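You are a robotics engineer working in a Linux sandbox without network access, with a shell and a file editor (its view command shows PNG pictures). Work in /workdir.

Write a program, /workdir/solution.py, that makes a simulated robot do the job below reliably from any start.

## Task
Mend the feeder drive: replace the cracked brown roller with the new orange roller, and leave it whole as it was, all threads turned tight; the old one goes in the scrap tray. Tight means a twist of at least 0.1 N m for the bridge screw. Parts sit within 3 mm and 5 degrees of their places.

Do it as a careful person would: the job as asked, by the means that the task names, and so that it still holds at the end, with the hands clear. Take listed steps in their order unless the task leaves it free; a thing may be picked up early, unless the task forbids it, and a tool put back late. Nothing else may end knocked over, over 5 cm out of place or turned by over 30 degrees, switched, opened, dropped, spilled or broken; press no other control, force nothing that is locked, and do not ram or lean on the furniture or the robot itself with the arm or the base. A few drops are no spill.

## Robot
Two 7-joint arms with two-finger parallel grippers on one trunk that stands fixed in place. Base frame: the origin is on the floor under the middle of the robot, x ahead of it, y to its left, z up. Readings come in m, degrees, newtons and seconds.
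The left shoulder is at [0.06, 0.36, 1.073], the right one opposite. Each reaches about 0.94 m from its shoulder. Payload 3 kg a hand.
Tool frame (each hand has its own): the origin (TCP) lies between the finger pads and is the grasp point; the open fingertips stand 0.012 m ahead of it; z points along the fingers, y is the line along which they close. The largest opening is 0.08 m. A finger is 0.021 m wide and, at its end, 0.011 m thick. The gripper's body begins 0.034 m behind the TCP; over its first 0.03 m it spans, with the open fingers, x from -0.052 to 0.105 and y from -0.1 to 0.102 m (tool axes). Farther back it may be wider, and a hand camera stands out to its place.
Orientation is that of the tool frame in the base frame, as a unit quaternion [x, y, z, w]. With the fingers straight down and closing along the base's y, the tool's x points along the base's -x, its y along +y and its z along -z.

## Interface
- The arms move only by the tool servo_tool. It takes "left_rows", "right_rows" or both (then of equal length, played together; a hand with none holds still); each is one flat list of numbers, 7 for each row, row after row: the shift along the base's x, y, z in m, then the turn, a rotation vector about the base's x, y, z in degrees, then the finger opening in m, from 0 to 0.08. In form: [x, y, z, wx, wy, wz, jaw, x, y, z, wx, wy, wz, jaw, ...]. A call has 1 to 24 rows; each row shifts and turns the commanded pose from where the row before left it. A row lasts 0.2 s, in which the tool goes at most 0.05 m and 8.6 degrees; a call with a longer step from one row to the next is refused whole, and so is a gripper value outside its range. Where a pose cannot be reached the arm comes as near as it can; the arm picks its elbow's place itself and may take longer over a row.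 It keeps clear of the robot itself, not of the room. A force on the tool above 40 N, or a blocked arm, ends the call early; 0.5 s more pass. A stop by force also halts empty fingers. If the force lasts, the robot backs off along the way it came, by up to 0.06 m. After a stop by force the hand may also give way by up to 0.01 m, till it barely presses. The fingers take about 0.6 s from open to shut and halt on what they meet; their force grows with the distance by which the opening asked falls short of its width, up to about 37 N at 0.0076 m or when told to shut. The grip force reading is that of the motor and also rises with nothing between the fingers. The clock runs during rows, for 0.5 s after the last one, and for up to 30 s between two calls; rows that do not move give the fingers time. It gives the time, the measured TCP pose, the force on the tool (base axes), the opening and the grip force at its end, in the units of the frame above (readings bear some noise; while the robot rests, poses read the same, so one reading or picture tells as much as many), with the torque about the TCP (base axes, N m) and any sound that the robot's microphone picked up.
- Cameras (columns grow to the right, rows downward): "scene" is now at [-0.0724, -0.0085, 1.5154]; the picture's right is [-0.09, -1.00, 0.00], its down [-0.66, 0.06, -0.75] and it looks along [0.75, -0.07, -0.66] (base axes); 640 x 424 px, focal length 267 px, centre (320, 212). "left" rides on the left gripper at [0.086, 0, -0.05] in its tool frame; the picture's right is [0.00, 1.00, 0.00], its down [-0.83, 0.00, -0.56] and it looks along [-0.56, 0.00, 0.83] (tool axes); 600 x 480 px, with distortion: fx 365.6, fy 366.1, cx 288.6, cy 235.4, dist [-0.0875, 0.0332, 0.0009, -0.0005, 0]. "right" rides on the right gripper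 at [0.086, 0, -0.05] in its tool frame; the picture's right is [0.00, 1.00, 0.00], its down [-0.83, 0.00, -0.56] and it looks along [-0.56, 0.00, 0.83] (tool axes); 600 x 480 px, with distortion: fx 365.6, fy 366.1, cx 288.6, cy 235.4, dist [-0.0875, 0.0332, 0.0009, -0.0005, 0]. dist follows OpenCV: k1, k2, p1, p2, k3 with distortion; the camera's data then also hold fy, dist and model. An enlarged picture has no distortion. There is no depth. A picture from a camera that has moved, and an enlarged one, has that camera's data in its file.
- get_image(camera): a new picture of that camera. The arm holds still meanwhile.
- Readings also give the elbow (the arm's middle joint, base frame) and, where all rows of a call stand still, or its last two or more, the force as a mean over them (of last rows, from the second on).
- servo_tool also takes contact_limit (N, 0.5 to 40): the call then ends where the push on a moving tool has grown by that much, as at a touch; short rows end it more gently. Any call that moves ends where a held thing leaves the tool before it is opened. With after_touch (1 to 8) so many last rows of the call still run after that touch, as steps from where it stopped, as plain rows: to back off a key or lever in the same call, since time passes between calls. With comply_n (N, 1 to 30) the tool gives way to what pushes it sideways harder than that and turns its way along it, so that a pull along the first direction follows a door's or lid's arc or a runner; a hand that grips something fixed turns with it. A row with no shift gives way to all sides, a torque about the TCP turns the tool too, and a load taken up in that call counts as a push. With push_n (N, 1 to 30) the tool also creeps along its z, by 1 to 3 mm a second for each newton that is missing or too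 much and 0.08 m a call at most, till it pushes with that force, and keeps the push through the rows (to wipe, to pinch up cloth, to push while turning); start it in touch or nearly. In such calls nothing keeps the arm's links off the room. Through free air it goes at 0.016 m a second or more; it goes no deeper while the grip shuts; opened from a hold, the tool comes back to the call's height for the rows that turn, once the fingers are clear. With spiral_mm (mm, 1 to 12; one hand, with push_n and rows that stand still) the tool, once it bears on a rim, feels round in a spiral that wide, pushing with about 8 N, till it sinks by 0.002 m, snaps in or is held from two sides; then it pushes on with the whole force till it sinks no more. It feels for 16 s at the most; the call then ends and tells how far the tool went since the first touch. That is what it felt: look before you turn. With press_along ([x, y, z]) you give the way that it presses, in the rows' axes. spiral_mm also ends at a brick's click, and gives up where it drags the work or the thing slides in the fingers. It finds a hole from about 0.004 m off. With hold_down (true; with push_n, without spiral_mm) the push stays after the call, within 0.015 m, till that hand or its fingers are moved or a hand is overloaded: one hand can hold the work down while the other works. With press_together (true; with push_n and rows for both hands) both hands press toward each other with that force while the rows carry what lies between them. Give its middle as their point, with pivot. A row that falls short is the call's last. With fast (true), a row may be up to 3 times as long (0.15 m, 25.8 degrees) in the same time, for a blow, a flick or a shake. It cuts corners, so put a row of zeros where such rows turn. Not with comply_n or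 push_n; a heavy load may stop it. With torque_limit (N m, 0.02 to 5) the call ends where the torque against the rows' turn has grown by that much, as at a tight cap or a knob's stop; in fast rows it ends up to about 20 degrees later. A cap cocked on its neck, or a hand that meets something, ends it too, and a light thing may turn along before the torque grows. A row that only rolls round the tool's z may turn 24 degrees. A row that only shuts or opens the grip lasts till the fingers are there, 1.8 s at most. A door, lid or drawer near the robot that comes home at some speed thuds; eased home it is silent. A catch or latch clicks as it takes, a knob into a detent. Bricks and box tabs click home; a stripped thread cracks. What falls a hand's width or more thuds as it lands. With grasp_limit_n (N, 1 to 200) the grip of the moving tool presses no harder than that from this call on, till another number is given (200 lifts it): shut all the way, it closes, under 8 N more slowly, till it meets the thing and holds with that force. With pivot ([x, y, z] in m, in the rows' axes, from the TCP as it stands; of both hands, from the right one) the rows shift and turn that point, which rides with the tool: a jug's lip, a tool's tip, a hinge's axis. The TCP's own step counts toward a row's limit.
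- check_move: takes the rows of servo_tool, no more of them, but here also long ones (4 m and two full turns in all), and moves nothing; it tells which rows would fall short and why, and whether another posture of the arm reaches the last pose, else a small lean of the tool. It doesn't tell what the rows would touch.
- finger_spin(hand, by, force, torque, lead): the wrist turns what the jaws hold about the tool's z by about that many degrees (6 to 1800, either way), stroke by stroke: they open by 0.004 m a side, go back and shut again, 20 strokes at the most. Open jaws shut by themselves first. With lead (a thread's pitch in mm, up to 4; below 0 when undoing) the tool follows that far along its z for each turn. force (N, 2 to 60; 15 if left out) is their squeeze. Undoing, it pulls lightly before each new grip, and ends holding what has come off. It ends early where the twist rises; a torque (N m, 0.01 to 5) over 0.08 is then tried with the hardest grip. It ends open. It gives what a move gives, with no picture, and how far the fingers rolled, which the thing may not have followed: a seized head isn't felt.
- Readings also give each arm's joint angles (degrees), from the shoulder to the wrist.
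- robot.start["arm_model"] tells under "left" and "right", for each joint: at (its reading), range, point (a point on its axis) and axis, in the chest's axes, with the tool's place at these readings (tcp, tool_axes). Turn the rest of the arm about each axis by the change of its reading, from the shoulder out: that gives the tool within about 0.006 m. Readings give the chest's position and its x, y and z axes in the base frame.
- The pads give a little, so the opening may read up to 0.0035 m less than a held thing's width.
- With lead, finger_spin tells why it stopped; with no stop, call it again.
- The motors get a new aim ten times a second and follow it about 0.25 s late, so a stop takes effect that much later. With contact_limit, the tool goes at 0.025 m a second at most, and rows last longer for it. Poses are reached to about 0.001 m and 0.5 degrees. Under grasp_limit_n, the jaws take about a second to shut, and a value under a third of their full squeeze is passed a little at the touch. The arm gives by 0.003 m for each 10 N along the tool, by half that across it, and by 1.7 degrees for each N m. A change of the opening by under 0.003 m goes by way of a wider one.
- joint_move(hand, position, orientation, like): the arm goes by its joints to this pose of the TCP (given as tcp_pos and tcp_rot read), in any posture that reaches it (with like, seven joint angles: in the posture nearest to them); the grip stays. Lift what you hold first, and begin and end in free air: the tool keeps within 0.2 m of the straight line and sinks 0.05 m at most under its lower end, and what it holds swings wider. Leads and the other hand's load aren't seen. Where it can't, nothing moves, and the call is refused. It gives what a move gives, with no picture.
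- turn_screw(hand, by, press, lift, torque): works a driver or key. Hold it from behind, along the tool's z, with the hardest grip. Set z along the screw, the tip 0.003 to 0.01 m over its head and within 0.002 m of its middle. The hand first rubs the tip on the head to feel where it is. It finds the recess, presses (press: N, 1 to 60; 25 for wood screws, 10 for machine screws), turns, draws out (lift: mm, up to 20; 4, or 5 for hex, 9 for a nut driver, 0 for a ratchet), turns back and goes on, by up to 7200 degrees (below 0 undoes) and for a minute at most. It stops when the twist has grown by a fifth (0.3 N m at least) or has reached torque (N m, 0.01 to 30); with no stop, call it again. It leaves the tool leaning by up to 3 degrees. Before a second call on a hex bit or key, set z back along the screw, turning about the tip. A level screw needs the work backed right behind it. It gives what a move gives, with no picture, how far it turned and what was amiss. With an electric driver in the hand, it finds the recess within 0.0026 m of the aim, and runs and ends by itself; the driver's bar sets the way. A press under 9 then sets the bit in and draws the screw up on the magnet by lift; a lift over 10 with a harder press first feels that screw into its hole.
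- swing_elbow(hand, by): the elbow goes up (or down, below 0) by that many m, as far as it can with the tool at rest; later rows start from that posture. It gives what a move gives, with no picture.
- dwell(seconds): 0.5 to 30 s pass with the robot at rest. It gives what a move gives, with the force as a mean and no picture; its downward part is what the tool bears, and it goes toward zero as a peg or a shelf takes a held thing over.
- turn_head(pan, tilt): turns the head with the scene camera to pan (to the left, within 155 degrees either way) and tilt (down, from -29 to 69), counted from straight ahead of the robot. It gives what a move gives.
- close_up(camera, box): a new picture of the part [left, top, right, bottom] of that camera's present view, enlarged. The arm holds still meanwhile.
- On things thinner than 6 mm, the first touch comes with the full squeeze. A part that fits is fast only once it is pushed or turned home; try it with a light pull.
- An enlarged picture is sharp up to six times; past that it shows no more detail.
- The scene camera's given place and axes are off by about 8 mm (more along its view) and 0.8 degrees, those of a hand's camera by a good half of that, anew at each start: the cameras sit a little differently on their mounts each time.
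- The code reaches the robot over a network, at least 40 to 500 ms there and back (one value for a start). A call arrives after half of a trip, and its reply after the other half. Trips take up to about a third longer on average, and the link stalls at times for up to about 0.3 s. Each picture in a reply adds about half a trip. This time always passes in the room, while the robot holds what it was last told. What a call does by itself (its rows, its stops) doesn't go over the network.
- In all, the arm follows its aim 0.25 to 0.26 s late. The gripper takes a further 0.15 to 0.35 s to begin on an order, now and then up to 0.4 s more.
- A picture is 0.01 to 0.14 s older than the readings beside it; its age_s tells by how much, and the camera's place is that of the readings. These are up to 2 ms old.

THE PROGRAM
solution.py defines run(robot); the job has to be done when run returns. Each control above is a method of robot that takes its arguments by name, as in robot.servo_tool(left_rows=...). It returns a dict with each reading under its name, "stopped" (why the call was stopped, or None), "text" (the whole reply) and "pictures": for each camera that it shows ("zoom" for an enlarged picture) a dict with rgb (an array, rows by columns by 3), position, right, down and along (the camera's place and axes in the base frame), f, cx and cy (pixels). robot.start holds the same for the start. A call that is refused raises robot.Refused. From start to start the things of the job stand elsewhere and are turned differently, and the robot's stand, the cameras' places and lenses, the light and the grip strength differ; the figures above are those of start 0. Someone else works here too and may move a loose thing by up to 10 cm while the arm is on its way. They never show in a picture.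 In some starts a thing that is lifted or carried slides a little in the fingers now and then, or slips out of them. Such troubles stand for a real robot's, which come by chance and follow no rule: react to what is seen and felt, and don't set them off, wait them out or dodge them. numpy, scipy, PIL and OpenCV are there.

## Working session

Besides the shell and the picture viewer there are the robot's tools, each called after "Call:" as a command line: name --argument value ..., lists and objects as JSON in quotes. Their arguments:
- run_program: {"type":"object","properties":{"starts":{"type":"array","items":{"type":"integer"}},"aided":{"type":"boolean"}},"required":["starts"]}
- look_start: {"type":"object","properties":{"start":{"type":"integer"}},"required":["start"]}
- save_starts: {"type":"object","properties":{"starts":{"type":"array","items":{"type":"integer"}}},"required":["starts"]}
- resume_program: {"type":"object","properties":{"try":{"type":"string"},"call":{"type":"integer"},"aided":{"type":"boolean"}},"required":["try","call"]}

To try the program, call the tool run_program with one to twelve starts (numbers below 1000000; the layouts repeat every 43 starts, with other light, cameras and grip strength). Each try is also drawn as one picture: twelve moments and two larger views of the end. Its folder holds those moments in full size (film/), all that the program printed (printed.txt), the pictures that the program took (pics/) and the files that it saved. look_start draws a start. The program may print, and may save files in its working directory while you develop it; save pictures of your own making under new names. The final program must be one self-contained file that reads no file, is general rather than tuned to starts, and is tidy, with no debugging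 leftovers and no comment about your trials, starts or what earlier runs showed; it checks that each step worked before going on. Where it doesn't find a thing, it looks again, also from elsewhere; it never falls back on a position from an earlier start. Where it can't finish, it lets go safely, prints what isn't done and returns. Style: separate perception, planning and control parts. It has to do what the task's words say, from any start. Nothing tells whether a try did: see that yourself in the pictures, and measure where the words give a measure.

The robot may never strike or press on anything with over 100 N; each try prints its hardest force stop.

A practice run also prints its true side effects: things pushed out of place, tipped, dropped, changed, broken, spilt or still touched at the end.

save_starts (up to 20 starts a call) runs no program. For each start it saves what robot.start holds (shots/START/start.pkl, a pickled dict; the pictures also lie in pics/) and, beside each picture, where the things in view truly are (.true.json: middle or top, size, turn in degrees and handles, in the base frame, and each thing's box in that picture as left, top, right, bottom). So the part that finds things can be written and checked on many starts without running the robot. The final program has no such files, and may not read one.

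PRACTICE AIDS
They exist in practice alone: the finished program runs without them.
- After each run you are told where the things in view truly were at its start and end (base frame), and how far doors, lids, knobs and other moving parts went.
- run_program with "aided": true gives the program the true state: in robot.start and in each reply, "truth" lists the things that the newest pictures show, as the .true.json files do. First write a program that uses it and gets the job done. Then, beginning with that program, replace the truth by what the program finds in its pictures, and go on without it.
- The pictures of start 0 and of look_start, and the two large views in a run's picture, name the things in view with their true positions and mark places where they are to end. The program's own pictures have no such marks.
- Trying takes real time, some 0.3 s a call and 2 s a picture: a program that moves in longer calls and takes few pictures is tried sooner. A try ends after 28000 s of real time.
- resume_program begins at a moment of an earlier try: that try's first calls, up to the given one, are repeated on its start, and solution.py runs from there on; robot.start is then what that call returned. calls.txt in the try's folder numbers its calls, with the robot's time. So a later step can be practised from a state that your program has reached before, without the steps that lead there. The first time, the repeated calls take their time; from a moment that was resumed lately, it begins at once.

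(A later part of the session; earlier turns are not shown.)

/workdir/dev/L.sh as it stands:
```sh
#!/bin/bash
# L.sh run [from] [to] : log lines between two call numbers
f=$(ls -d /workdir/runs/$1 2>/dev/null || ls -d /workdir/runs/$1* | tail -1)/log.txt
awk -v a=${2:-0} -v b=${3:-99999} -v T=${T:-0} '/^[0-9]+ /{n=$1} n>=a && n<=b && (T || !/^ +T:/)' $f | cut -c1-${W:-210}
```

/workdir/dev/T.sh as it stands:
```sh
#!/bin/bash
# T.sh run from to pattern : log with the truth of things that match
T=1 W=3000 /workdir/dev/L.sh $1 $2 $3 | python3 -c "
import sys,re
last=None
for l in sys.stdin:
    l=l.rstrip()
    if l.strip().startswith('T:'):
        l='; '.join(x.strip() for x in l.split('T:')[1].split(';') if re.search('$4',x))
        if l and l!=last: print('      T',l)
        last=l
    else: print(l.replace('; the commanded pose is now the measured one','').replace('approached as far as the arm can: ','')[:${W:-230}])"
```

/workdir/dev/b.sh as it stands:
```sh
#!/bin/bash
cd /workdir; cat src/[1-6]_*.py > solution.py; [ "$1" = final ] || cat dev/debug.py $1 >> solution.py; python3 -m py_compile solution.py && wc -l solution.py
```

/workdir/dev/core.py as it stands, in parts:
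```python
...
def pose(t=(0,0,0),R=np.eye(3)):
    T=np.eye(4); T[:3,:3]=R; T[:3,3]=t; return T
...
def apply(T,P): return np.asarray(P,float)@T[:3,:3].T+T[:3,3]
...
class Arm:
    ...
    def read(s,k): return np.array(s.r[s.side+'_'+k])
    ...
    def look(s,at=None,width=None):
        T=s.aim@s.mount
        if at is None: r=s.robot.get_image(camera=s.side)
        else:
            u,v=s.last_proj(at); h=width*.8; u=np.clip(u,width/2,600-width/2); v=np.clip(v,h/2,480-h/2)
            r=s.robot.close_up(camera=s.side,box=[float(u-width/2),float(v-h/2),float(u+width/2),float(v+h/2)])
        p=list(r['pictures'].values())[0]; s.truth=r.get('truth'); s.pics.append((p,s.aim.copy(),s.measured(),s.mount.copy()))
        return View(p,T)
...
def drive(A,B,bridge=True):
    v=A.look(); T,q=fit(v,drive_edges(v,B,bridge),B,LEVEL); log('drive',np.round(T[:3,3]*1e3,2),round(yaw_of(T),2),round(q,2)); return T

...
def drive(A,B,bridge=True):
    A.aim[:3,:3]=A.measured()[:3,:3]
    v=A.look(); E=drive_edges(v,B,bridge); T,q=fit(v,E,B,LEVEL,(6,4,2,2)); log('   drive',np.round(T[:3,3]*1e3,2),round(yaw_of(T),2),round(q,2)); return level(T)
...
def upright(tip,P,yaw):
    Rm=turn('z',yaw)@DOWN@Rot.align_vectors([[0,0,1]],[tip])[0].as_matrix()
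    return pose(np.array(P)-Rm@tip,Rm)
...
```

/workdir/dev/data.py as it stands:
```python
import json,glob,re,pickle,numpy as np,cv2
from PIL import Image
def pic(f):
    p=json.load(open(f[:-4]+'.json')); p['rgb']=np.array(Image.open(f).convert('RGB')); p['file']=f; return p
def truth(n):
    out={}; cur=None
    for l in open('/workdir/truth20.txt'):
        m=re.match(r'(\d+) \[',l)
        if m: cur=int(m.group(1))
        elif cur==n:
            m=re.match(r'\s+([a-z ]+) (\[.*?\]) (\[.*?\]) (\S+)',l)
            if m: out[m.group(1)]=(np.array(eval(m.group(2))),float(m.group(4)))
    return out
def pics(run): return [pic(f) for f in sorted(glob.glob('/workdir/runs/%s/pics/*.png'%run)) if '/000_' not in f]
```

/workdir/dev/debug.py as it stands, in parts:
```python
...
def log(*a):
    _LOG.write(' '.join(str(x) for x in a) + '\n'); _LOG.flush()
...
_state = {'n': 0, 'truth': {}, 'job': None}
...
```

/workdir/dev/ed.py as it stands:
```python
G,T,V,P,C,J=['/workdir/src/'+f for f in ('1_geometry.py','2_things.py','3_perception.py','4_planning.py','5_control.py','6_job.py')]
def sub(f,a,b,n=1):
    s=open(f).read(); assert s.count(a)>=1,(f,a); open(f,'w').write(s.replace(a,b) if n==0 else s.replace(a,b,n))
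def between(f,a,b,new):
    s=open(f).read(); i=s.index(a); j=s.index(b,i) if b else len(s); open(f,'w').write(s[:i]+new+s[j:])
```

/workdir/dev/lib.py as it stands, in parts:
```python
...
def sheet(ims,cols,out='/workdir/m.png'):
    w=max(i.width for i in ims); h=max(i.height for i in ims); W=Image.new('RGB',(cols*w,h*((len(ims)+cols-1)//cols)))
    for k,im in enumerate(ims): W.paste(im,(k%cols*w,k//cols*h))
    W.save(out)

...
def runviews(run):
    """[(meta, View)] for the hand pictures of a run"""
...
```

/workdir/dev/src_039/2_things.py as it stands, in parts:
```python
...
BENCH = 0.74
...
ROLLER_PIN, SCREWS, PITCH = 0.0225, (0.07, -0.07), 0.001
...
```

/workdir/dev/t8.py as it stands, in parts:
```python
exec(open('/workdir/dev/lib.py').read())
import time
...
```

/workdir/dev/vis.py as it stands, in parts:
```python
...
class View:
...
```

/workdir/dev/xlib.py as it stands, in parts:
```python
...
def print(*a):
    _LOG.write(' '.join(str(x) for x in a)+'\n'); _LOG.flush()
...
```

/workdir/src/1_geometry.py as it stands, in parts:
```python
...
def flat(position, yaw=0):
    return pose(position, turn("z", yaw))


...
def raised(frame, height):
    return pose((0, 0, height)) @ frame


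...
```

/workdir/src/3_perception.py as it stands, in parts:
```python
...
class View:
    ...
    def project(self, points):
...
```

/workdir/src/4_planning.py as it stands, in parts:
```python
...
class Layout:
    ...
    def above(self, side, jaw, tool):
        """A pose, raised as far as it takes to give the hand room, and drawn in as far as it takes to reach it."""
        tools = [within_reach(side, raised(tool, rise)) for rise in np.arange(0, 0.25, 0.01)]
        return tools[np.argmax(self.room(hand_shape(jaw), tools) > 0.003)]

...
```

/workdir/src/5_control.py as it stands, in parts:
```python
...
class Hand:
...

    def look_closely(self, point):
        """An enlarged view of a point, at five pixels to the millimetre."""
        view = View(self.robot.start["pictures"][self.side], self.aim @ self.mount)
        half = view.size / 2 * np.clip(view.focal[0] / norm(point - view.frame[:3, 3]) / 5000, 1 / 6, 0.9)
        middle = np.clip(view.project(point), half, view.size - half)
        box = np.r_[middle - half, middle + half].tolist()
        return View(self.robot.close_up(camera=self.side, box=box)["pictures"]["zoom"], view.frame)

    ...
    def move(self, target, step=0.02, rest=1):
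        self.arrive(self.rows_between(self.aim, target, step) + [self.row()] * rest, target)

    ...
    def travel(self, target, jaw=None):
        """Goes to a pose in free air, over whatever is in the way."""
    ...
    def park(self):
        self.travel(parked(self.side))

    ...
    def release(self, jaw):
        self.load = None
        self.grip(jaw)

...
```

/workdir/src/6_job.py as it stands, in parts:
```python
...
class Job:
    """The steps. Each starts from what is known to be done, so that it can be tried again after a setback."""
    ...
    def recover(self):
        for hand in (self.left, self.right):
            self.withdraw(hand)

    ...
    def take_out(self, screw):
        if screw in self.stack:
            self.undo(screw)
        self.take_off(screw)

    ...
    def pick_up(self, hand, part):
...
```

```bash
cd /workdir; for s in 3 1 2; do echo "#### $s"; W=150 dev/T.sh 059_start$s 77 150 screwb | grep -v "close_up\|locate screw None\|fit fit_part" | cut -c1-130 | head -70; done
```

```text
#### 3
77 r lay_down.travel.grip t154 [746.4 -63.5 799.9] y62/0.4 F [0.7, -0.7, 0.0] Mz -0.01 g 0.0 j14,57,13
!!! dropped screw 77
!!! Trying to take out the first screw: the screw slipped (emulated)
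78 l recover.withdraw.grip t155 [ 449.7  449.  1079.4] y-0/0.1 F [0.1, -0.4, -0.2] Mz 0.01 g 0.0799 j-5,-27,-7
79 r recover.withdraw.grip t157 [746.3 -63.5 799.9] y62/0.4 F [0.4, -0.7, 0.3] Mz 0.01 g 0.0189 j14,57,13
80 r recover.withdraw t158 [746.4 -62.7 851.9] y62/0.4 F [0.3, 1.1, 1.9] Mz 0.01 g 0.0189 j13,52,14
81 r find.leads.travel t162 [667.3 -62.2 940.8] y-0/0.3 F [0.1, -0.2, 0.2] Mz 0.01 g 0.0796 j21,30,6
82 get_image right pick_up.find.leads
      T screwb [625, 81, 789] -41.0/0; screwb [737, -34, 763] -22.0/0
      search edge [714.  59. 740.] y0 q0.73
      search edge [726.   9. 740.] y0 q0.71
      search edge [628.  93. 740.] y0 q0.71
      search edge [674.  75. 740.] y0 q0.70
      search edge [ 896. -213.  740.] y0 q0.70
      search edge [ 742. -199.  740.] y0 q0.69
89 r find.leads.travel t194 [ 746.9 -145.7  940.9] y90/0.4 F [0.6, 0.1, -0.6] Mz 0.02 g 0.0796 j4,39,18
90 get_image right pick_up.find.leads
      search edge [896.  83. 740.] y0 q0.96
      search edge [794.   5. 740.] y0 q0.70
      search edge [822. -49. 740.] y0 q0.68
      search edge [ 750. -223.  740.] y0 q0.68
      search edge [776.  29. 740.] y0 q0.68
      search edge [ 828. -103.  740.] y0 q0.67
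97 r find.leads.travel t212 [705.4   5.4 939.2] y-60/0.2 F [-0.2, 0.3, 0.1] Mz 0.01 g 0.0796 j33,43,-5
98 get_image right pick_up.find.leads
      search edge [634.  45. 740.] y0 q0.76
      search edge [606.  35. 740.] y0 q0.70
      search edge [684.  41. 740.] y0 q0.70
      search edge [742. -29. 740.] y0 q0.69
      search edge [818. -19. 740.] y0 q0.68
      search edge [668.  25. 740.] y0 q0.68
      locate screw (array([606.8,  28.6, 744.6]), 'y-41/67 q0.61')
105 r find.close_in.travel t249 [606.6  26.5 803.9] y49/23.9 F [0.0, -0.3, 1.1] Mz -0.04 g 0.0293 j20,40,14
106 r find.close_in.travel t250 [606.6  26.5 804.1] y49/24.1 F [0.5, 0.3, -0.1] Mz -0.01 g 0.0293 j20,40,14
108 get_image right find.close_in.measure
      search edge [605.  61. 740.] y0 q0.59
110 r find.close_in.travel t255 [604.8  26.9 807.2] y64/32.0 F [-0.8, 0.5, -0.4] Mz 0.03 g 0.0293 j1,46,31
112 get_image right find.close_in.measure
      search edge [601.  13. 740.] y0 q0.58
114 r find.leads.travel t263 [794.4 -88.5 941. ] y170/0.4 F [0.2, 0.5, 0.5] Mz 0.03 g 0.0795 j-0,62,43
115 r find.leads.travel t264 [794.5 -88.5 941. ] y170/0.4 F [0.3, 0.5, 0.4] Mz -0.03 g 0.0795 j-0,62,43
116 get_image right pick_up.find.leads
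      search edge [ 756. -209.  740.] y0 q0.75
      search edge [712.  21. 740.] y0 q0.70
      search edge [840. -23. 740.] y0 q0.64
      search edge [726. -77. 740.] y0 q0.64
      search edge [852. -77. 740.] y0 q0.62
      search edge [686.  -1. 740.] y0 q0.61
!!! Trying to take out the first screw: can't find the screw
123 l recover.withdraw.grip t282 [ 449.7  449.1 1079.4] y0/0.1 F [0.1, -0.1, 0.2] Mz 0.02 g 0.0799 j-5,-27,-7
124 r recover.withdraw.grip t283 [794.4 -88.5 941. ] y170/0.4 F [-0.5, -0.4, -0.1] Mz 0.01 g 0.0795 j-0,62,43
125 r recover.withdraw t285 [794.7 -85.8 990.9] y170/0.4 F [-0.1, 0.7, -0.5] Mz 0.04 g 0.0795 j2,60,44
126 r find.close_in.travel t289 [746.8 -70.2 806.2] y105/0.2 F [0.5, -0.2, 0.0] Mz 0.02 g 0.0293 j0,61,34
128 get_image right find.close_in.measure
      search edge [728. -83. 740.] y0 q0.46
130 r find.close_in.travel t298 [748.7 -61.9 806.5] y-45/16.1 F [0.0, -0.5, 0.1] Mz -0.02 g 0.0293 j10,63,16
131 r find.close_in.travel t299 [747.9 -64.3 806.9] y-45/16.0 F [-0.1, -0.3, 0.6] Mz 0.0 g 0.0293 j10,62,16
133 get_image right find.close_in.measure
      search edge [740. -37. 740.] y0 q0.82
135 r find.leads.travel t310 [666.5 -62.3 940.3] y0/0.1 F [0.5, 0.0, 0.4] Mz -0.02 g 0.0797 j7,32,23
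136 get_image right pick_up.find.leads
      search edge [818.   9. 740.] y0 q0.68
      search edge [694.  57. 740.] y0 q0.67
      search edge [818. -91. 740.] y0 q0.65
      search edge [816. -35. 740.] y0 q0.65
      search edge [704.  -1. 740.] y0 q0.64
      search edge [710. -75. 740.] y0 q0.63
143 r find.leads.travel t331 [ 746.5 -143.1  939.5] y90/0.3 F [-0.2, 0.0, -0.2] Mz -0.01 g 0.0797 j-8,44,35
144 get_image right pick_up.find.leads
      search edge [822. -75. 740.] y0 q0.63
#### 1
77 r lay_down.travel.grip t152 [ 667.8 -222.3  781.3] y-37/0.2 F [1.0, -0.1, 0.5] Mz -0.03 g 0.0001 j5,39,8
!!! dropped screw 77
!!! Trying to take out the first screw: the screw slipped (emulated)
78 l recover.withdraw.grip t153 [ 452.2  450.2 1080.4] y-0/0.1 F [0.0, -0.3, 0.9] Mz 0.03 g 0.0799 j-5,-26,-7
79 r recover.withdraw.grip t155 [ 667.8 -222.3  781.3] y-37/0.2 F [0.3, 0.4, -0.2] Mz 0.01 g 0.0189 j5,39,8
80 r recover.withdraw t157 [ 666.5 -221.1  832.8] y-37/0.2 F [-0.6, -0.4, -1.0] Mz 0.01 g 0.0189 j4,32,9
81 r find.leads.travel t160 [ 587.3 -221.7  941.7] y-0/0.1 F [0.0, -0.3, 0.6] Mz -0.03 g 0.08 j-1,10,15
82 get_image right pick_up.find.leads
      T screwb [758, -54, 789] -139.0/0; screwb [662, -193, 763] -121.0/0
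      search edge [ 714. -252.  740.] y0 q0.91
      search edge [ 804. -210.  740.] y0 q0.89
      search edge [ 792. -370.  740.] y0 q0.83
      search edge [ 820. -370.  740.] y0 q0.80
      search edge [582. -82. 740.] y0 q0.78
      search edge [814. -80. 740.] y0 q0.77
89 r find.leads.travel t173 [ 667.9 -302.7  938.9] y90/0.2 F [-0.7, 0.0, -0.5] Mz 0.0 g 0.08 j-17,21,24
90 get_image right pick_up.find.leads
      search edge [ 526. -102.  740.] y0 q0.85
      search edge [ 590. -132.  740.] y0 q0.75
      search edge [526. -76. 740.] y0 q0.72
      search edge [ 516. -346.  740.] y0 q0.71
      search edge [ 692. -274.  740.] y0 q0.71
      search edge [660. -64. 740.] y0 q0.70
97 r find.leads.travel t192 [ 628.6 -152.6  939.6] y-60/0.3 F [-0.6, -0.5, 0.3] Mz 0.02 g 0.08 j14,19,7
98 get_image right pick_up.find.leads
      search edge [ 708. -236.  740.] y0 q0.85
      search edge [ 826. -202.  740.] y0 q0.83
      search edge [798. -64. 740.] y0 q0.76
      search edge [ 588. -370.  740.] y0 q0.73
      search edge [828. -70. 740.] y0 q0.73
      search edge [ 588. -220.  740.] y0 q0.71
105 r find.leads.travel t216 [ 724.1 -219.6  940.2] y123/0.0 F [-0.5, 0.1, -0.1] Mz -0.04 g 0.08 j-15,34,32
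106 r find.leads.travel t218 [ 748.  -236.9  940.5] y170/0.2 F [-0.9, 0.4, 0.0] Mz -0.01 g 0.08 j-20,40,38
107 get_image right pick_up.find.leads
      search edge [ 650. -116.  740.] y0 q0.77
      search edge [602. -72. 740.] y0 q0.74
      search edge [ 602. -292.  740.] y0 q0.73
      search edge [ 600. -246.  740.] y0 q0.73
      search edge [ 602. -274.  740.] y0 q0.73
      search edge [644. -76. 740.] y0 q0.72
!!! Trying to take out the first screw: can't find the screw
114 l recover.withdraw.grip t236 [ 452.3  450.2 1080.4] y-0/0.1 F [0.1, -0.2, -0.1] Mz 0.03 g 0.0799 j-5,-26,-7
115 r recover.withdraw.grip t237 [ 748.  -236.9  940.5] y170/0.2 F [-0.5, -0.7, 0.3] Mz -0.01 g 0.08 j-20,40,38
116 r recover.withdraw t239 [ 747.2 -236.3  991.9] y170/0.3 F [0.3, 0.8, -0.2] Mz 0.0 g 0.08 j-21,37,40
117 r find.close_in.travel t243 [ 665.4 -217.   806.1] y106/0.3 F [-1.3, 0.0, 1.3] Mz -0.04 g 0.0288 j-11,39,25
119 get_image right find.close_in.measure
      search edge [ 664. -218.  740.] y0 q0.58
121 r find.close_in.travel t251 [ 668.6 -223.3  806.7] y-60/8.2 F [-0.2, -0.6, -0.1] Mz -0.03 g 0.0288 j13,36,-1
122 r find.close_in.travel t252 [ 668.7 -223.4  806.7] y-60/8.2 F [0.0, 0.7, -0.7] Mz -0.01 g 0.0288 j13,36,-1
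124 get_image right find.close_in.measure
      search edge [ 698. -226.  740.] y0 q0.81
126 r find.leads.travel t258 [ 586.9 -220.5  941.1] y0/0.2 F [0.3, 0.6, 0.4] Mz -0.03 g 0.0799 j12,10,3
127 get_image right pick_up.find.leads
      search edge [584. -66. 740.] y0 q0.75
      search edge [ 584. -100.  740.] y0 q0.72
      search edge [ 544. -294.  740.] y0 q0.72
      search edge [ 790. -292.  740.] y0 q0.71
      search edge [708. -72. 740.] y0 q0.70
      search edge [ 702. -134.  740.] y0 q0.69
134 r find.leads.travel t276 [ 666.7 -301.2  939.8] y90/0.2 F [-0.3, -0.5, 0.9] Mz -0.02 g 0.0799 j-4,20,10
135 get_image right pick_up.find.leads
      search edge [ 546. -256.  740.] y0 q0.70
      search edge [ 662. -174.  740.] y0 q0.69
      search edge [ 556. -276.  740.] y0 q0.66
      search edge [ 512. -252.  740.] y0 q0.65
      search edge [ 686. -130.  740.] y0 q0.65
      search edge [ 530. -338.  740.] y0 q0.63
      locate screw (array([ 661.1, -191.2,  762.2]), 'y1/0 q0.79')
142 r find.close_in.travel t289 [ 661.7 -192.4  823.4] y90/0.1 F [-0.2, 0.5, 0.3] Mz -0.01 g 0.0293 j5,34,10
144 r take_off.pick_up.travel t291 [ 661.2 -194.4  798.5] y90/0.0 F [-0.4, -0.1, 0.0] Mz -0.01 g 0.0293 j6,37,10
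#### 2
77 r lay_down.travel.grip t144 [697.6 -96.  799.8] y-17/0.3 F [-0.2, 0.2, 0.4] Mz -0.02 g 0.0 j16,46,7
!!! dropped screw 77
!!! Trying to take out the first screw: the screw slipped (emulated)
78 l recover.withdraw.grip t144 [ 449.2  453.2 1081.3] y0/0.0 F [-0.7, 1.2, -0.3] Mz 0.0 g 0.08 j-3,-27,-9
79 r recover.withdraw.grip t146 [697.6 -96.  799.8] y-17/0.3 F [-0.2, -0.4, 0.8] Mz 0.0 g 0.0187 j16,46,7
80 r recover.withdraw t148 [698.6 -95.6 847.8] y-17/0.3 F [0.3, -0.4, 0.2] Mz -0.02 g 0.0187 j16,40,7
81 r find.leads.travel t150 [616.9 -96.2 939.3] y-0/0.0 F [-0.6, 1.4, -0.4] Mz -0.02 g 0.0799 j14,21,12
82 get_image right pick_up.find.leads
      T screwb [669, 96, 789] -84.0/0; screwb [694, -75, 763] -69.0/0
      search edge [ 834. -252.  740.] y0 q0.97
      search edge [836.  42. 740.] y0 q0.95
      search edge [ 858. -252.  740.] y0 q0.86
      search edge [ 756. -250.  740.] y0 q0.83
      search edge [858.  42. 740.] y0 q0.83
      search edge [698. -16. 740.] y0 q0.81
89 r find.leads.travel t166 [ 696.4 -176.5  939.5] y90/0.2 F [0.5, -0.3, -0.1] Mz 0.0 g 0.0799 j-5,30,24
90 get_image right pick_up.find.leads
      search edge [558.  40. 740.] y0 q0.95
      search edge [548.  14. 740.] y0 q0.88
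      search edge [ 544. -254.  740.] y0 q0.87
      search edge [852.  62. 740.] y0 q0.86
      search edge [558.  62. 740.] y0 q0.82
      search edge [ 546. -140.  740.] y0 q0.78
97 r find.leads.travel t181 [657.9 -26.8 940.3] y-60/0.3 F [0.2, 0.7, -0.7] Mz 0.01 g 0.0799 j28,32,2
98 get_image right pick_up.find.leads
      search edge [622.   2. 740.] y0 q0.80
      search edge [686.  50. 740.] y0 q0.79
      search edge [ 644. -256.  740.] y0 q0.75
      search edge [632.  50. 740.] y0 q0.75
      search edge [ 768. -240.  740.] y0 q0.74
      search edge [744. -80. 740.] y0 q0.73
105 r find.leads.travel t203 [753.3 -91.8 938.2] y122/0.6 F [-0.7, 0.1, 0.3] Mz -0.01 g 0.0799 j2,47,29
106 r find.leads.travel t206 [ 777.1 -110.   938.6] y170/0.5 F [-0.2, 0.0, -0.9] Mz -0.05 g 0.0799 j-2,53,34
107 get_image right pick_up.find.leads
      search edge [ 786. -250.  740.] y0 q0.90
      search edge [ 556. -234.  740.] y0 q0.88
      search edge [ 556. -158.  740.] y0 q0.82
      search edge [ 556. -178.  740.] y0 q0.81
      search edge [ 556. -128.  740.] y0 q0.79
      search edge [ 556. -210.  740.] y0 q0.79
!!! Trying to take out the first screw: can't find the screw
114 l recover.withdraw.grip t214 [ 449.3  453.2 1081.3] y0/0.0 F [-0.5, 0.0, -0.6] Mz -0.04 g 0.08 j-3,-27,-9
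115 r recover.withdraw.grip t215 [ 777.1 -110.1  938.7] y170/0.5 F [0.2, -1.2, 0.3] Mz 0.0 g 0.0799 j-2,53,34
116 r recover.withdraw t217 [ 777.7 -112.3  990. ] y170/0.5 F [-0.1, 0.0, 0.0] Mz -0.02 g 0.0799 j-2,51,37
117 r find.close_in.travel t222 [696.9 -98.2 807.3] y90/15.9 F [-0.4, 0.5, -0.7] Mz -0.02 g 0.0289 j-5,48,28
119 get_image right find.close_in.measure
      search edge [728. -90. 740.] y0 q0.64
121 r find.close_in.travel t226 [ 695.  -101.3  807.5] y60/0.2 F [0.1, -0.3, 0.0] Mz -0.01 g 0.0289 j12,45,12
123 get_image right find.close_in.measure
      search edge [728. -86. 740.] y0 q0.50
125 r find.leads.travel t232 [616.9 -95.3 938.9] y0/0.3 F [-0.6, -0.2, -0.6] Mz -0.02 g 0.0795 j19,20,6
126 get_image right pick_up.find.leads
      search edge [540.  36. 740.] y0 q0.74
      search edge [666. -10. 740.] y0 q0.73
      search edge [ 538. -120.  740.] y0 q0.73
      search edge [632. -86. 740.] y0 q0.72
      search edge [538. -20. 740.] y0 q0.68
      search edge [746. -60. 740.] y0 q0.68
133 r find.leads.travel t248 [ 696.9 -177.3  940.4] y90/0.1 F [-1.2, -0.1, 0.4] Mz 0.03 g 0.0795 j1,29,17
134 get_image right pick_up.find.leads
      search edge [548.  -2. 740.] y0 q0.73
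      search edge [548. -78. 740.] y0 q0.69
      search edge [ 842. -106.  740.] y0 q0.69
      search edge [548. -46. 740.] y0 q0.68
      search edge [820. -48. 740.] y0 q0.68
      search edge [738. -14. 740.] y0 q0.67
141 r find.leads.travel t262 [659.2 -25.  939.2] y-60/0.2 F [-0.1, 0.7, 0.1] Mz 0.02 g 0.0795 j33,32,-4
142 get_image right pick_up.find.leads
      search edge [710. -26. 740.] y0 q0.74
      search edge [822.  16. 740.] y0 q0.70
```

```bash
cd /workdir; cat > /tmp/p.py <<'EOF'
exec(open('/workdir/dev/ed.py').read())
sub(C,'''    def look_closely(self, point):
        """An enlarged view of a point, at five pixels to the millimetre."""''','''    def look_closely(self, point, scale=5):
        """An enlarged view of a point, at so many pixels to the millimetre."""''')
sub(C,"/ 5000, 1 / 6, 0.9)","/ (1000 * scale), 1 / 6, 0.9)")
EOF
python3 /tmp/p.py; cat > dev/e41.py <<'EOF'

def _screws(self):
    self.right.park()
    r=self.robot.get_image(camera='scene')
    return [t for t in r['truth'] if t['name']=='bridge screw']
def _shoot(self,last):
    h=self.right; seen=[]
    for yaw in (0,90,-60,170):
        t=upright((*last[:2],BENCH+.18),yaw)@pose((.03,0,0))
        try: h.travel(self.layout.above('right',.08,t),.08)
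        except Setback as e: h.aim=h.measured; continue
        h.look(); h.look_closely(np.r_[last[:2],BENCH+.01],2.4); _state['meta'][_state['n']]['last']=last; pickle.dump(_state['meta'], open('meta.pkl', 'wb'))
        seen+=[t for t in _state['meta'][_state['n']-1]['truth'] if t['name']=='bridge screw']
    return seen
def _exp(self):
    h=self.right; self.rng=rng=np.random.default_rng(int(abs(self.drive[0,3])*1e6))
    for k,S in enumerate(SCREWS):
        self.take_out(S); self.pick_up(h,S)
        for j in range(2):
            u=S.seat[0,3]+rng.uniform(-.035,.035); v=rng.uniform(-.045,.045)
            h.travel(self.drive@upright((u,v,.085),90))
            at=h.aim[:3,3].copy(); h.release(.03); self.robot.dwell(seconds=5); h.move(raised(h.aim,.05))
            T=_shoot(self,at+rng.uniform(-.025,.025,3))
            t=min(T,key=lambda t:norm(np.array(t['centre'])[:2]-at[:2])); log('SCREW',t,'rel',np.round(apply(inv(self.drive),np.array(t['centre']))*1e3),'from',round(u*1e3),round(v*1e3))
            self.places[S]=flat(np.array(t['centre'])-(0,0,.0062))
            try:
                if j==0: self.pick_up(h,S); log('PICKED')
            except Setback as e:
                print('pick',e); self.recover(); break
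_steps=Job.steps
Job.steps=lambda self:_steps(self)[:2]+[('exp',lambda:_exp(self))]
_att=Job.attempt
def attempt(self,name,step):
    if name!='exp': return _att(self,name,step)
    try: step()
    except Setback as e: print('exp',e)
    return True
Job.attempt=attempt
Job.leads=lambda self,hand,part,last:[last]
EOF
dev/b.sh dev/e41.py
```

```text
1876 solution.py
```

Call:
run_program --starts '[10,11,12,13,14,15,16,17]' --aided true

```text
start 10: the program ran to its end; ended at 451 s after 240 calls; force stops 0; side effects: none; picture: runs/060_start10/film.png
truly, at the start (base frame, m): feeder drive base middle [0.743, -0.002, 0.767], turned -93.0 degrees; tape sprocket middle [0.744, 0.021, 0.772], turned -93.0 degrees; new orange roller middle [0.667, -0.179, 0.749], turned 127.0 degrees; brass spacer middle [0.742, -0.024, 0.781], turned -93.0 degrees; steel bridge middle [0.743, -0.002, 0.797], turned -93.0 degrees; bridge screw middle [0.747, 0.068, 0.789], turned -93.0 degrees; bridge screw middle [0.74, -0.072, 0.789], turned -93.0 degrees; cracked brown roller middle [0.742, -0.024, 0.768], turned -93.0 degrees; scrap top [0.85, 0.3, 0.744], turned -90.0 degrees; cross screwdriver middle [0.832, -0.255, 0.846], turned -107.0 degrees; scrap tray middle [0.85, 0.3, 0.755], turned -90.0 degrees
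truly, at the end (base frame, m): feeder drive base middle [0.703, -0.033, 0.767], turned -93.0 degrees; tape sprocket middle [0.704, -0.01, 0.772], turned -93.0 degrees; new orange roller middle [0.667, -0.179, 0.749], turned 127.0 degrees; brass spacer middle [0.702, -0.055, 0.781], turned -93.0 degrees; steel bridge middle [0.703, -0.033, 0.797], turned -93.0 degrees; bridge screw middle [0.748, 0.042, 0.763], turned -110.0 degrees; bridge screw middle [0.723, -0.096, 0.763], turned 113.0 degrees; cracked brown roller middle [0.702, -0.055, 0.768], turned -93.0 degrees; scrap top [0.85, 0.3, 0.744], turned -90.0 degrees
The feeder drive is mended.

start 11: the program ran to its end; ended at 428 s after 209 calls; force stops 0; side effects: none; picture: runs/060_start11/film.png
truly, at the start (base frame, m): feeder drive base middle [0.657, -0.064, 0.767], turned -105.0 degrees; tape sprocket middle [0.663, -0.042, 0.772], turned -105.0 degrees; new orange roller middle [0.612, -0.413, 0.749], turned -107.0 degrees; steel bridge middle [0.657, -0.064, 0.797], turned -105.0 degrees; bridge screw middle [0.675, 0.004, 0.789], turned -105.0 degrees; bridge screw middle [0.64, -0.131, 0.789], turned -105.0 degrees; cracked brown roller middle [0.652, -0.085, 0.768], turned -105.0 degrees; scrap top [0.8, 0.15, 0.744], turned -90.0 degrees; scrap tray middle [0.8, 0.15, 0.755], turned -90.0 degrees; cross screwdriver middle [0.782, -0.405, 0.846], turned -107.0 degrees
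truly, at the end (base frame, m): feeder drive base middle [0.658, -0.063, 0.767], turned -104.0 degrees; tape sprocket middle [0.664, -0.041, 0.772], turned -104.0 degrees; new orange roller middle [0.612, -0.413, 0.749], turned -107.0 degrees; steel bridge middle [0.658, -0.064, 0.797], turned -104.0 degrees; bridge screw middle [0.698, 0.018, 0.785], turned -118.0 degrees; bridge screw middle [0.677, -0.134, 0.763], turned 91.0 degrees; cracked brown roller middle [0.653, -0.085, 0.768], turned -104.0 degrees; scrap top [0.8, 0.15, 0.744], turned -90.0 degrees; cross screwdriver middle [0.782, -0.405, 0.846], turned -107.0 degrees
pick something is in the way of the screw
The feeder drive is mended.

start 12: the program ran to its end; ended at 417 s after 225 calls; force stops 0; side effects: none; picture: runs/060_start12/film.png
truly, at the start (base frame, m): feeder drive base middle [0.765, -0.005, 0.767], turned -116.0 degrees; tape sprocket middle [0.775, 0.015, 0.772], turned -116.0 degrees; new orange roller middle [0.688, -0.18, 0.749], turned -73.0 degrees; brass spacer middle [0.755, -0.026, 0.781], turned -116.0 degrees; steel bridge middle [0.765, -0.005, 0.797], turned -116.0 degrees; bridge screw middle [0.795, 0.058, 0.789], turned -116.0 degrees; bridge screw middle [0.735, -0.068, 0.789], turned -116.0 degrees; cracked brown roller middle [0.755, -0.026, 0.768], turned -116.0 degrees; scrap top [0.8, 0.25, 0.744], turned -90.0 degrees; cross screwdriver middle [0.782, -0.306, 0.846], turned -107.0 degrees; scrap tray middle [0.8, 0.25, 0.755], turned -90.0 degrees
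truly, at the end (base frame, m): feeder drive base middle [0.675, -0.027, 0.767], turned -117.0 degrees; tape sprocket middle [0.685, -0.007, 0.772], turned -117.0 degrees; new orange roller middle [0.688, -0.18, 0.749], turned -73.0 degrees; brass spacer middle [0.665, -0.047, 0.781], turned -117.0 degrees; steel bridge middle [0.676, -0.027, 0.797], turned -117.0 degrees; bridge screw middle [0.714, 0.053, 0.785], turned 67.0 degrees; bridge screw middle [0.623, -0.098, 0.761], turned 89.0 degrees; cracked brown roller middle [0.665, -0.047, 0.768], turned -117.0 degrees; scrap top [0.8, 0.25, 0.744], turned -90.0 degrees; cross screwdriver middle [0.782, -0.306, 0.846], turned -107.0 degrees
pick something is in the way of the screw
The feeder drive is mended.

start 13: the program ran to its end; ended at 467 s after 217 calls; force stops 0; side effects: none; picture: runs/060_start13/film.png
truly, at the start (base frame, m): feeder drive base middle [0.7, -0.016, 0.767], turned -73.0 degrees; tape sprocket middle [0.693, 0.005, 0.772], turned -73.0 degrees; new orange roller middle [0.673, -0.286, 0.749], turned -115.0 degrees; brass spacer middle [0.706, -0.038, 0.781], turned -73.0 degrees; steel bridge middle [0.7, -0.016, 0.797], turned -73.0 degrees; bridge screw middle [0.68, 0.051, 0.789], turned -73.0 degrees; bridge screw middle [0.72, -0.084, 0.789], turned -73.0 degrees; cracked brown roller middle [0.706, -0.038, 0.768], turned -73.0 degrees; scrap top [0.8, 0.25, 0.744], turned -90.0 degrees; cross screwdriver middle [0.782, -0.306, 0.846], turned -107.0 degrees; scrap tray middle [0.8, 0.25, 0.755], turned -90.0 degrees
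truly, at the end (base frame, m): feeder drive base middle [0.701, -0.017, 0.767], turned -72.0 degrees; tape sprocket middle [0.693, 0.005, 0.772], turned -71.0 degrees; new orange roller middle [0.673, -0.286, 0.749], turned -115.0 degrees; brass spacer middle [0.708, -0.038, 0.781], turned -72.0 degrees; steel bridge middle [0.701, -0.017, 0.797], turned -72.0 degrees; bridge screw middle [0.663, 0.072, 0.785], turned -34.0 degrees; bridge screw middle [0.768, -0.108, 0.761], turned -156.0 degrees; cracked brown roller middle [0.708, -0.038, 0.768], turned -72.0 degrees; scrap top [0.8, 0.25, 0.744], turned -90.0 degrees; cross screwdriver middle [0.782, -0.306, 0.846], turned -107.0 degrees
pick something is in the way of the screw
The feeder drive is mended.

start 14: the program ran to its end; ended at 461 s after 220 calls; force stops 0; side effects: none; picture: runs/060_start14/film.png
truly, at the start (base frame, m): feeder drive base middle [0.715, -0.075, 0.767], turned -65.0 degrees; tape sprocket middle [0.705, -0.054, 0.772], turned -65.0 degrees; new orange roller middle [0.766, -0.238, 0.749], turned 18.0 degrees; brass spacer middle [0.724, -0.095, 0.781], turned -65.0 degrees; steel bridge middle [0.715, -0.075, 0.797], turned -65.0 degrees; bridge screw middle [0.685, -0.011, 0.789], turned -65.0 degrees; bridge screw middle [0.744, -0.138, 0.789], turned -65.0 degrees; cracked brown roller middle [0.724, -0.095, 0.768], turned -65.0 degrees; scrap top [0.8, 0.2, 0.744], turned -90.0 degrees; cross screwdriver middle [0.782, -0.356, 0.846], turned -107.0 degrees; scrap tray middle [0.8, 0.2, 0.755], turned -90.0 degrees
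truly, at the end (base frame, m): feeder drive base middle [0.714, -0.074, 0.767], turned -64.0 degrees; tape sprocket middle [0.704, -0.054, 0.772], turned -64.0 degrees; new orange roller middle [0.766, -0.238, 0.749], turned 18.0 degrees; brass spacer middle [0.724, -0.095, 0.781], turned -64.0 degrees; steel bridge middle [0.714, -0.074, 0.797], turned -64.0 degrees; bridge screw middle [0.71, -0.014, 0.763], turned -2.0 degrees; bridge screw middle [0.739, -0.142, 0.798], turned -51.0 degrees; cracked brown roller middle [0.724, -0.095, 0.768], turned -64.0 degrees; scrap top [0.8, 0.2, 0.744], turned -90.0 degrees; cross screwdriver middle [0.782, -0.356, 0.846], turned -107.0 degrees
The feeder drive is mended.

start 15: the program ran to its end; ended at 468 s after 230 calls; force stops 0; side effects: none; picture: runs/060_start15/film.png
truly, at the start (base frame, m): feeder drive base middle [0.797, -0.076, 0.767], turned -121.0 degrees; tape sprocket middle [0.809, -0.057, 0.772], turned -121.0 degrees; new orange roller middle [0.712, -0.273, 0.749], turned 65.0 degrees; brass spacer middle [0.785, -0.095, 0.781], turned -121.0 degrees; steel bridge middle [0.797, -0.076, 0.797], turned -121.0 degrees; bridge screw middle [0.833, -0.016, 0.789], turned -121.0 degrees; bridge screw middle [0.76, -0.136, 0.789], turned -121.0 degrees; cracked brown roller middle [0.785, -0.095, 0.768], turned -121.0 degrees; scrap top [0.85, 0.2, 0.744], turned -90.0 degrees; cross screwdriver middle [0.832, -0.355, 0.846], turned -107.0 degrees; scrap tray middle [0.85, 0.2, 0.755], turned -90.0 degrees
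truly, at the end (base frame, m): feeder drive base middle [0.717, -0.114, 0.767], turned -122.0 degrees; tape sprocket middle [0.729, -0.095, 0.772], turned -122.0 degrees; new orange roller middle [0.712, -0.273, 0.749], turned 65.0 degrees; brass spacer middle [0.705, -0.133, 0.781], turned -122.0 degrees; steel bridge middle [0.717, -0.114, 0.797], turned -122.0 degrees; bridge screw middle [0.719, -0.065, 0.761], turned -36.0 degrees; bridge screw middle [0.659, -0.159, 0.763], turned -122.0 degrees; cracked brown roller middle [0.705, -0.133, 0.768], turned -122.0 degrees; scrap top [0.85, 0.2, 0.744], turned -90.0 degrees
pick can't find the screw
The feeder drive is mended.

start 16: the program ran to its end; ended at 394 s after 210 calls; force stops 0; side effects: none; picture: runs/060_start16/film.png
truly, at the start (base frame, m): feeder drive base middle [0.715, 0.024, 0.767], turned -115.0 degrees; tape sprocket middle [0.725, 0.044, 0.772], turned -115.0 degrees; new orange roller middle [0.795, -0.226, 0.749], turned 124.0 degrees; brass spacer middle [0.706, 0.003, 0.781], turned -115.0 degrees; steel bridge middle [0.715, 0.024, 0.797], turned -115.0 degrees; bridge screw middle [0.745, 0.087, 0.789], turned -115.0 degrees; bridge screw middle [0.685, -0.039, 0.789], turned -115.0 degrees; cracked brown roller middle [0.706, 0.003, 0.768], turned -115.0 degrees; scrap top [0.85, 0.25, 0.744], turned -90.0 degrees; cross screwdriver middle [0.832, -0.306, 0.846], turned -107.0 degrees; scrap tray middle [0.85, 0.25, 0.755], turned -90.0 degrees
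truly, at the end (base frame, m): feeder drive base middle [0.693, -0.054, 0.767], turned -116.0 degrees; tape sprocket middle [0.703, -0.034, 0.772], turned -116.0 degrees; new orange roller middle [0.795, -0.226, 0.749], turned 124.0 degrees; brass spacer middle [0.683, -0.074, 0.781], turned -116.0 degrees; steel bridge middle [0.693, -0.054, 0.797], turned -116.0 degrees; bridge screw middle [0.848, -0.034, 0.746], turned -2.0 degrees; bridge screw middle [0.642, -0.102, 0.763], turned -146.0 degrees; cracked brown roller middle [0.683, -0.074, 0.768], turned -116.0 degrees; scrap top [0.85, 0.25, 0.744], turned -90.0 degrees
pick something is in the way of the screw
pick something is in the way of the screw
The feeder drive is mended.

start 17: the program ran to its end; ended at 456 s after 221 calls; force stops 0; side effects: none; picture: runs/060_start17/film.png
truly, at the start (base frame, m): feeder drive base middle [0.804, -0.148, 0.767], turned -53.0 degrees; tape sprocket middle [0.791, -0.13, 0.772], turned -53.0 degrees; new orange roller middle [0.652, -0.268, 0.749], turned 16.0 degrees; brass spacer middle [0.817, -0.166, 0.781], turned -53.0 degrees; steel bridge middle [0.804, -0.148, 0.797], turned -53.0 degrees; bridge screw middle [0.762, -0.091, 0.789], turned -53.0 degrees; bridge screw middle [0.846, -0.204, 0.789], turned -53.0 degrees; cracked brown roller middle [0.817, -0.166, 0.768], turned -53.0 degrees; scrap top [0.674, 0.109, 0.744], turned 144.0 degrees; scrap tray middle [0.674, 0.109, 0.755], turned 144.0 degrees; cross screwdriver middle [0.782, -0.305, 0.846], turned -107.0 degrees
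truly, at the end (base frame, m): feeder drive base middle [0.745, -0.1, 0.767], turned -54.0 degrees; tape sprocket middle [0.732, -0.082, 0.772], turned -54.0 degrees; new orange roller middle [0.652, -0.268, 0.749], turned 16.0 degrees; brass spacer middle [0.758, -0.118, 0.781], turned -54.0 degrees; steel bridge middle [0.745, -0.099, 0.797], turned -54.0 degrees; bridge screw middle [0.679, -0.025, 0.785], turned -17.0 degrees; cracked brown roller middle [0.758, -0.118, 0.768], turned -54.0 degrees; scrap top [0.674, 0.109, 0.744], turned 144.0 degrees; cross screwdriver middle [0.782, -0.305, 0.846], turned -107.0 degrees
pick something is in the way of the screw
The feeder drive is mended.
```

```bash
cd /workdir; for s in 10 11 12 13 14 15 16 17; do echo "# $s"; grep -E "^(SCREW|PICKED|!!! pick)" runs/060_start$s/log.txt | sed -E "s/\{'name': 'bridge screw', //; s/'size.*'tilt'/tilt/; s/, 'box.*\}//" | cut -c1-150; done; cat > dev/t50.py <<'EOF'
exec(open('/workdir/dev/lib.py').read())
import re,ast
cases=[]
for run in sorted(glob.glob('/workdir/runs/06[0-9]_*')):
    if not os.path.exists(run+'/pics'): continue
    L=open(run+'/log.txt').read().split('\n'); n=0; ts=[]
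    for l in L:
        m=re.match(r'(\d+) ',l)
        if m: n=int(m.group(1))
        if l.startswith('SCREW '): ts.append((n,ast.literal_eval(l[6:l.index('} rel')+1])))
    for m,v in runviews(run.split('/')[-1]):
        if 'last' in m:
            t=next(t for n,t in ts if n>=m['n'])
            cases.append(dict(run=run.split('/')[-1],n=m['n'],file=v.file,frame=v.frame,last=m['last'],truth=t,places=m['places'],stack=m['stack'],aim=m['aim'],gap=m['gap']))
pickle.dump(cases,open('/workdir/dev/drops.pkl','wb')); print(len(cases))
ims=[]
for c in cases[:48]:
    v=View(data.pic(c['file']),c['frame']); u,w=v.project(np.array(c['truth']['centre'])); im=Image.fromarray(v.image.astype(np.uint8)).crop((u-60,w-60,u+60,w+60)).resize((160,160)); ImageDraw.Draw(im).text((2,2),f"{c['run'][9:]} {c['n']} z{c['truth']['centre'][2]*1e3:.0f} t{c['truth']['tilt']}",fill=(255,255,0)); ims.append(im)
sheet(ims,8)
EOF
sed -i '2s/.*/import re,ast,os/' dev/t50.py; python3 dev/t50.py
```

```text
# 10
SCREW 'centre': [0.743, -0.075, 0.763], tilt: 0, 'foot_top_z': [0.757, 0.77]} rel [41. 42. 23.] from 41 41
PICKED
SCREW 'centre': [0.724, -0.096, 0.763], tilt: 0, 'foot_top_z': [0.757, 0.77]} rel [63. 24. 23.] from 63 15
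SCREW 'centre': [0.717, 0.036, 0.798], tilt: 0, 'foot_top_z': [0.792, 0.805]} rel [-70.  11.  58.] from -70 8
PICKED
SCREW 'centre': [0.748, 0.042, 0.763], tilt: 0, 'foot_top_z': [0.757, 0.77]} rel [-78.  41.  23.] from -78 42
# 11
SCREW 'centre': [0.669, -0.156, 0.763], tilt: 0, 'foot_top_z': [0.757, 0.77]} rel [87. 33. 22.] from 87 33
PICKED
SCREW 'centre': [0.677, -0.135, 0.763], tilt: 0, 'foot_top_z': [0.757, 0.77]} rel [65. 36. 22.] from 64 37
SCREW 'centre': [0.698, 0.018, 0.785], tilt: 0, 'foot_top_z': [0.779, 0.792]} rel [-89.  19.  45.] from -90 17
!!! pick something is in the way of the screw
# 12
SCREW 'centre': [0.638, -0.09, 0.798], tilt: 0, 'foot_top_z': [0.792, 0.805]} rel [74. -5. 58.] from 74 -5
PICKED
SCREW 'centre': [0.623, -0.097, 0.761], tilt: 71, 'foot_top_z': [0.753, 0.77]} rel [ 87. -15.  21.] from 87 13
SCREW 'centre': [0.714, 0.053, 0.785], tilt: 0, 'foot_top_z': [0.779, 0.792]} rel [-89.  -1.  44.] from -90 0
!!! pick something is in the way of the screw
# 13
SCREW 'centre': [0.767, -0.107, 0.761], tilt: 68, 'foot_top_z': [0.751, 0.771]} rel [108.  36.  21.] from 54 14
!!! pick something is in the way of the screw
SCREW 'centre': [0.671, 0.055, 0.798], tilt: 0, 'foot_top_z': [0.792, 0.805]} rel [-77.  -6.  58.] from -77 -8
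PICKED
SCREW 'centre': [0.663, 0.072, 0.785], tilt: 0, 'foot_top_z': [0.779, 0.792]} rel [-96.  -8.  45.] from -97 -8
# 14
SCREW 'centre': [0.705, -0.131, 0.763], tilt: 0, 'foot_top_z': [0.757, 0.77]} rel [ 46. -33.  23.] from 47 -32
PICKED
SCREW 'centre': [0.74, -0.143, 0.798], tilt: 0, 'foot_top_z': [0.792, 0.805]} rel [72. -6. 58.] from 73 -14
SCREW 'centre': [0.643, 0.004, 0.763], tilt: 0, 'foot_top_z': [0.757, 0.77]} rel [-101.  -30.   23.] from -101 -31
PICKED
SCREW 'centre': [0.71, -0.014, 0.763], tilt: 0, 'foot_top_z': [0.757, 0.77]} rel [-56.  22.  23.] from -57 17
# 15
SCREW 'centre': [0.646, -0.165, 0.763], tilt: 0, 'foot_top_z': [0.757, 0.77]} rel [ 80. -33.  22.] from 80 -35
PICKED
SCREW 'centre': [0.659, -0.16, 0.763], tilt: 0, 'foot_top_z': [0.757, 0.77]} rel [ 69. -24.  22.] from 68 -32
SCREW 'centre': [0.719, -0.065, 0.761], tilt: 71, 'foot_top_z': [0.753, 0.77]} rel [-43. -24.  21.] from -41 -19
!!! pick can't find the screw
# 16
SCREW 'centre': [0.642, -0.102, 0.763], tilt: 0, 'foot_top_z': [0.757, 0.77]} rel [ 66. -26.  23.] from 68 -25
!!! pick something is in the way of the screw
SCREW 'centre': [0.642, -0.102, 0.763], tilt: 0, 'foot_top_z': [0.757, 0.77]} rel [ 65. -25.  23.] from -63 -3
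!!! pick something is in the way of the screw
# 17
SCREW 'centre': [0.751, -0.159, 0.763], tilt: 0, 'foot_top_z': [0.757, 0.77]} rel [ 50. -30.  24.] from 49 -31
PICKED
SCREW 'centre': [0.824, -0.104, 0.744], tilt: 71, 'foot_top_z': [0.736, 0.753]} rel [48. 62.  5.] from 66 16
SCREW 'centre': [0.679, -0.025, 0.785], tilt: 0, 'foot_top_z': [0.779, 0.792]} rel [-100.  -10.   44.] from -99 -9
!!! pick something is in the way of the screw
100
```

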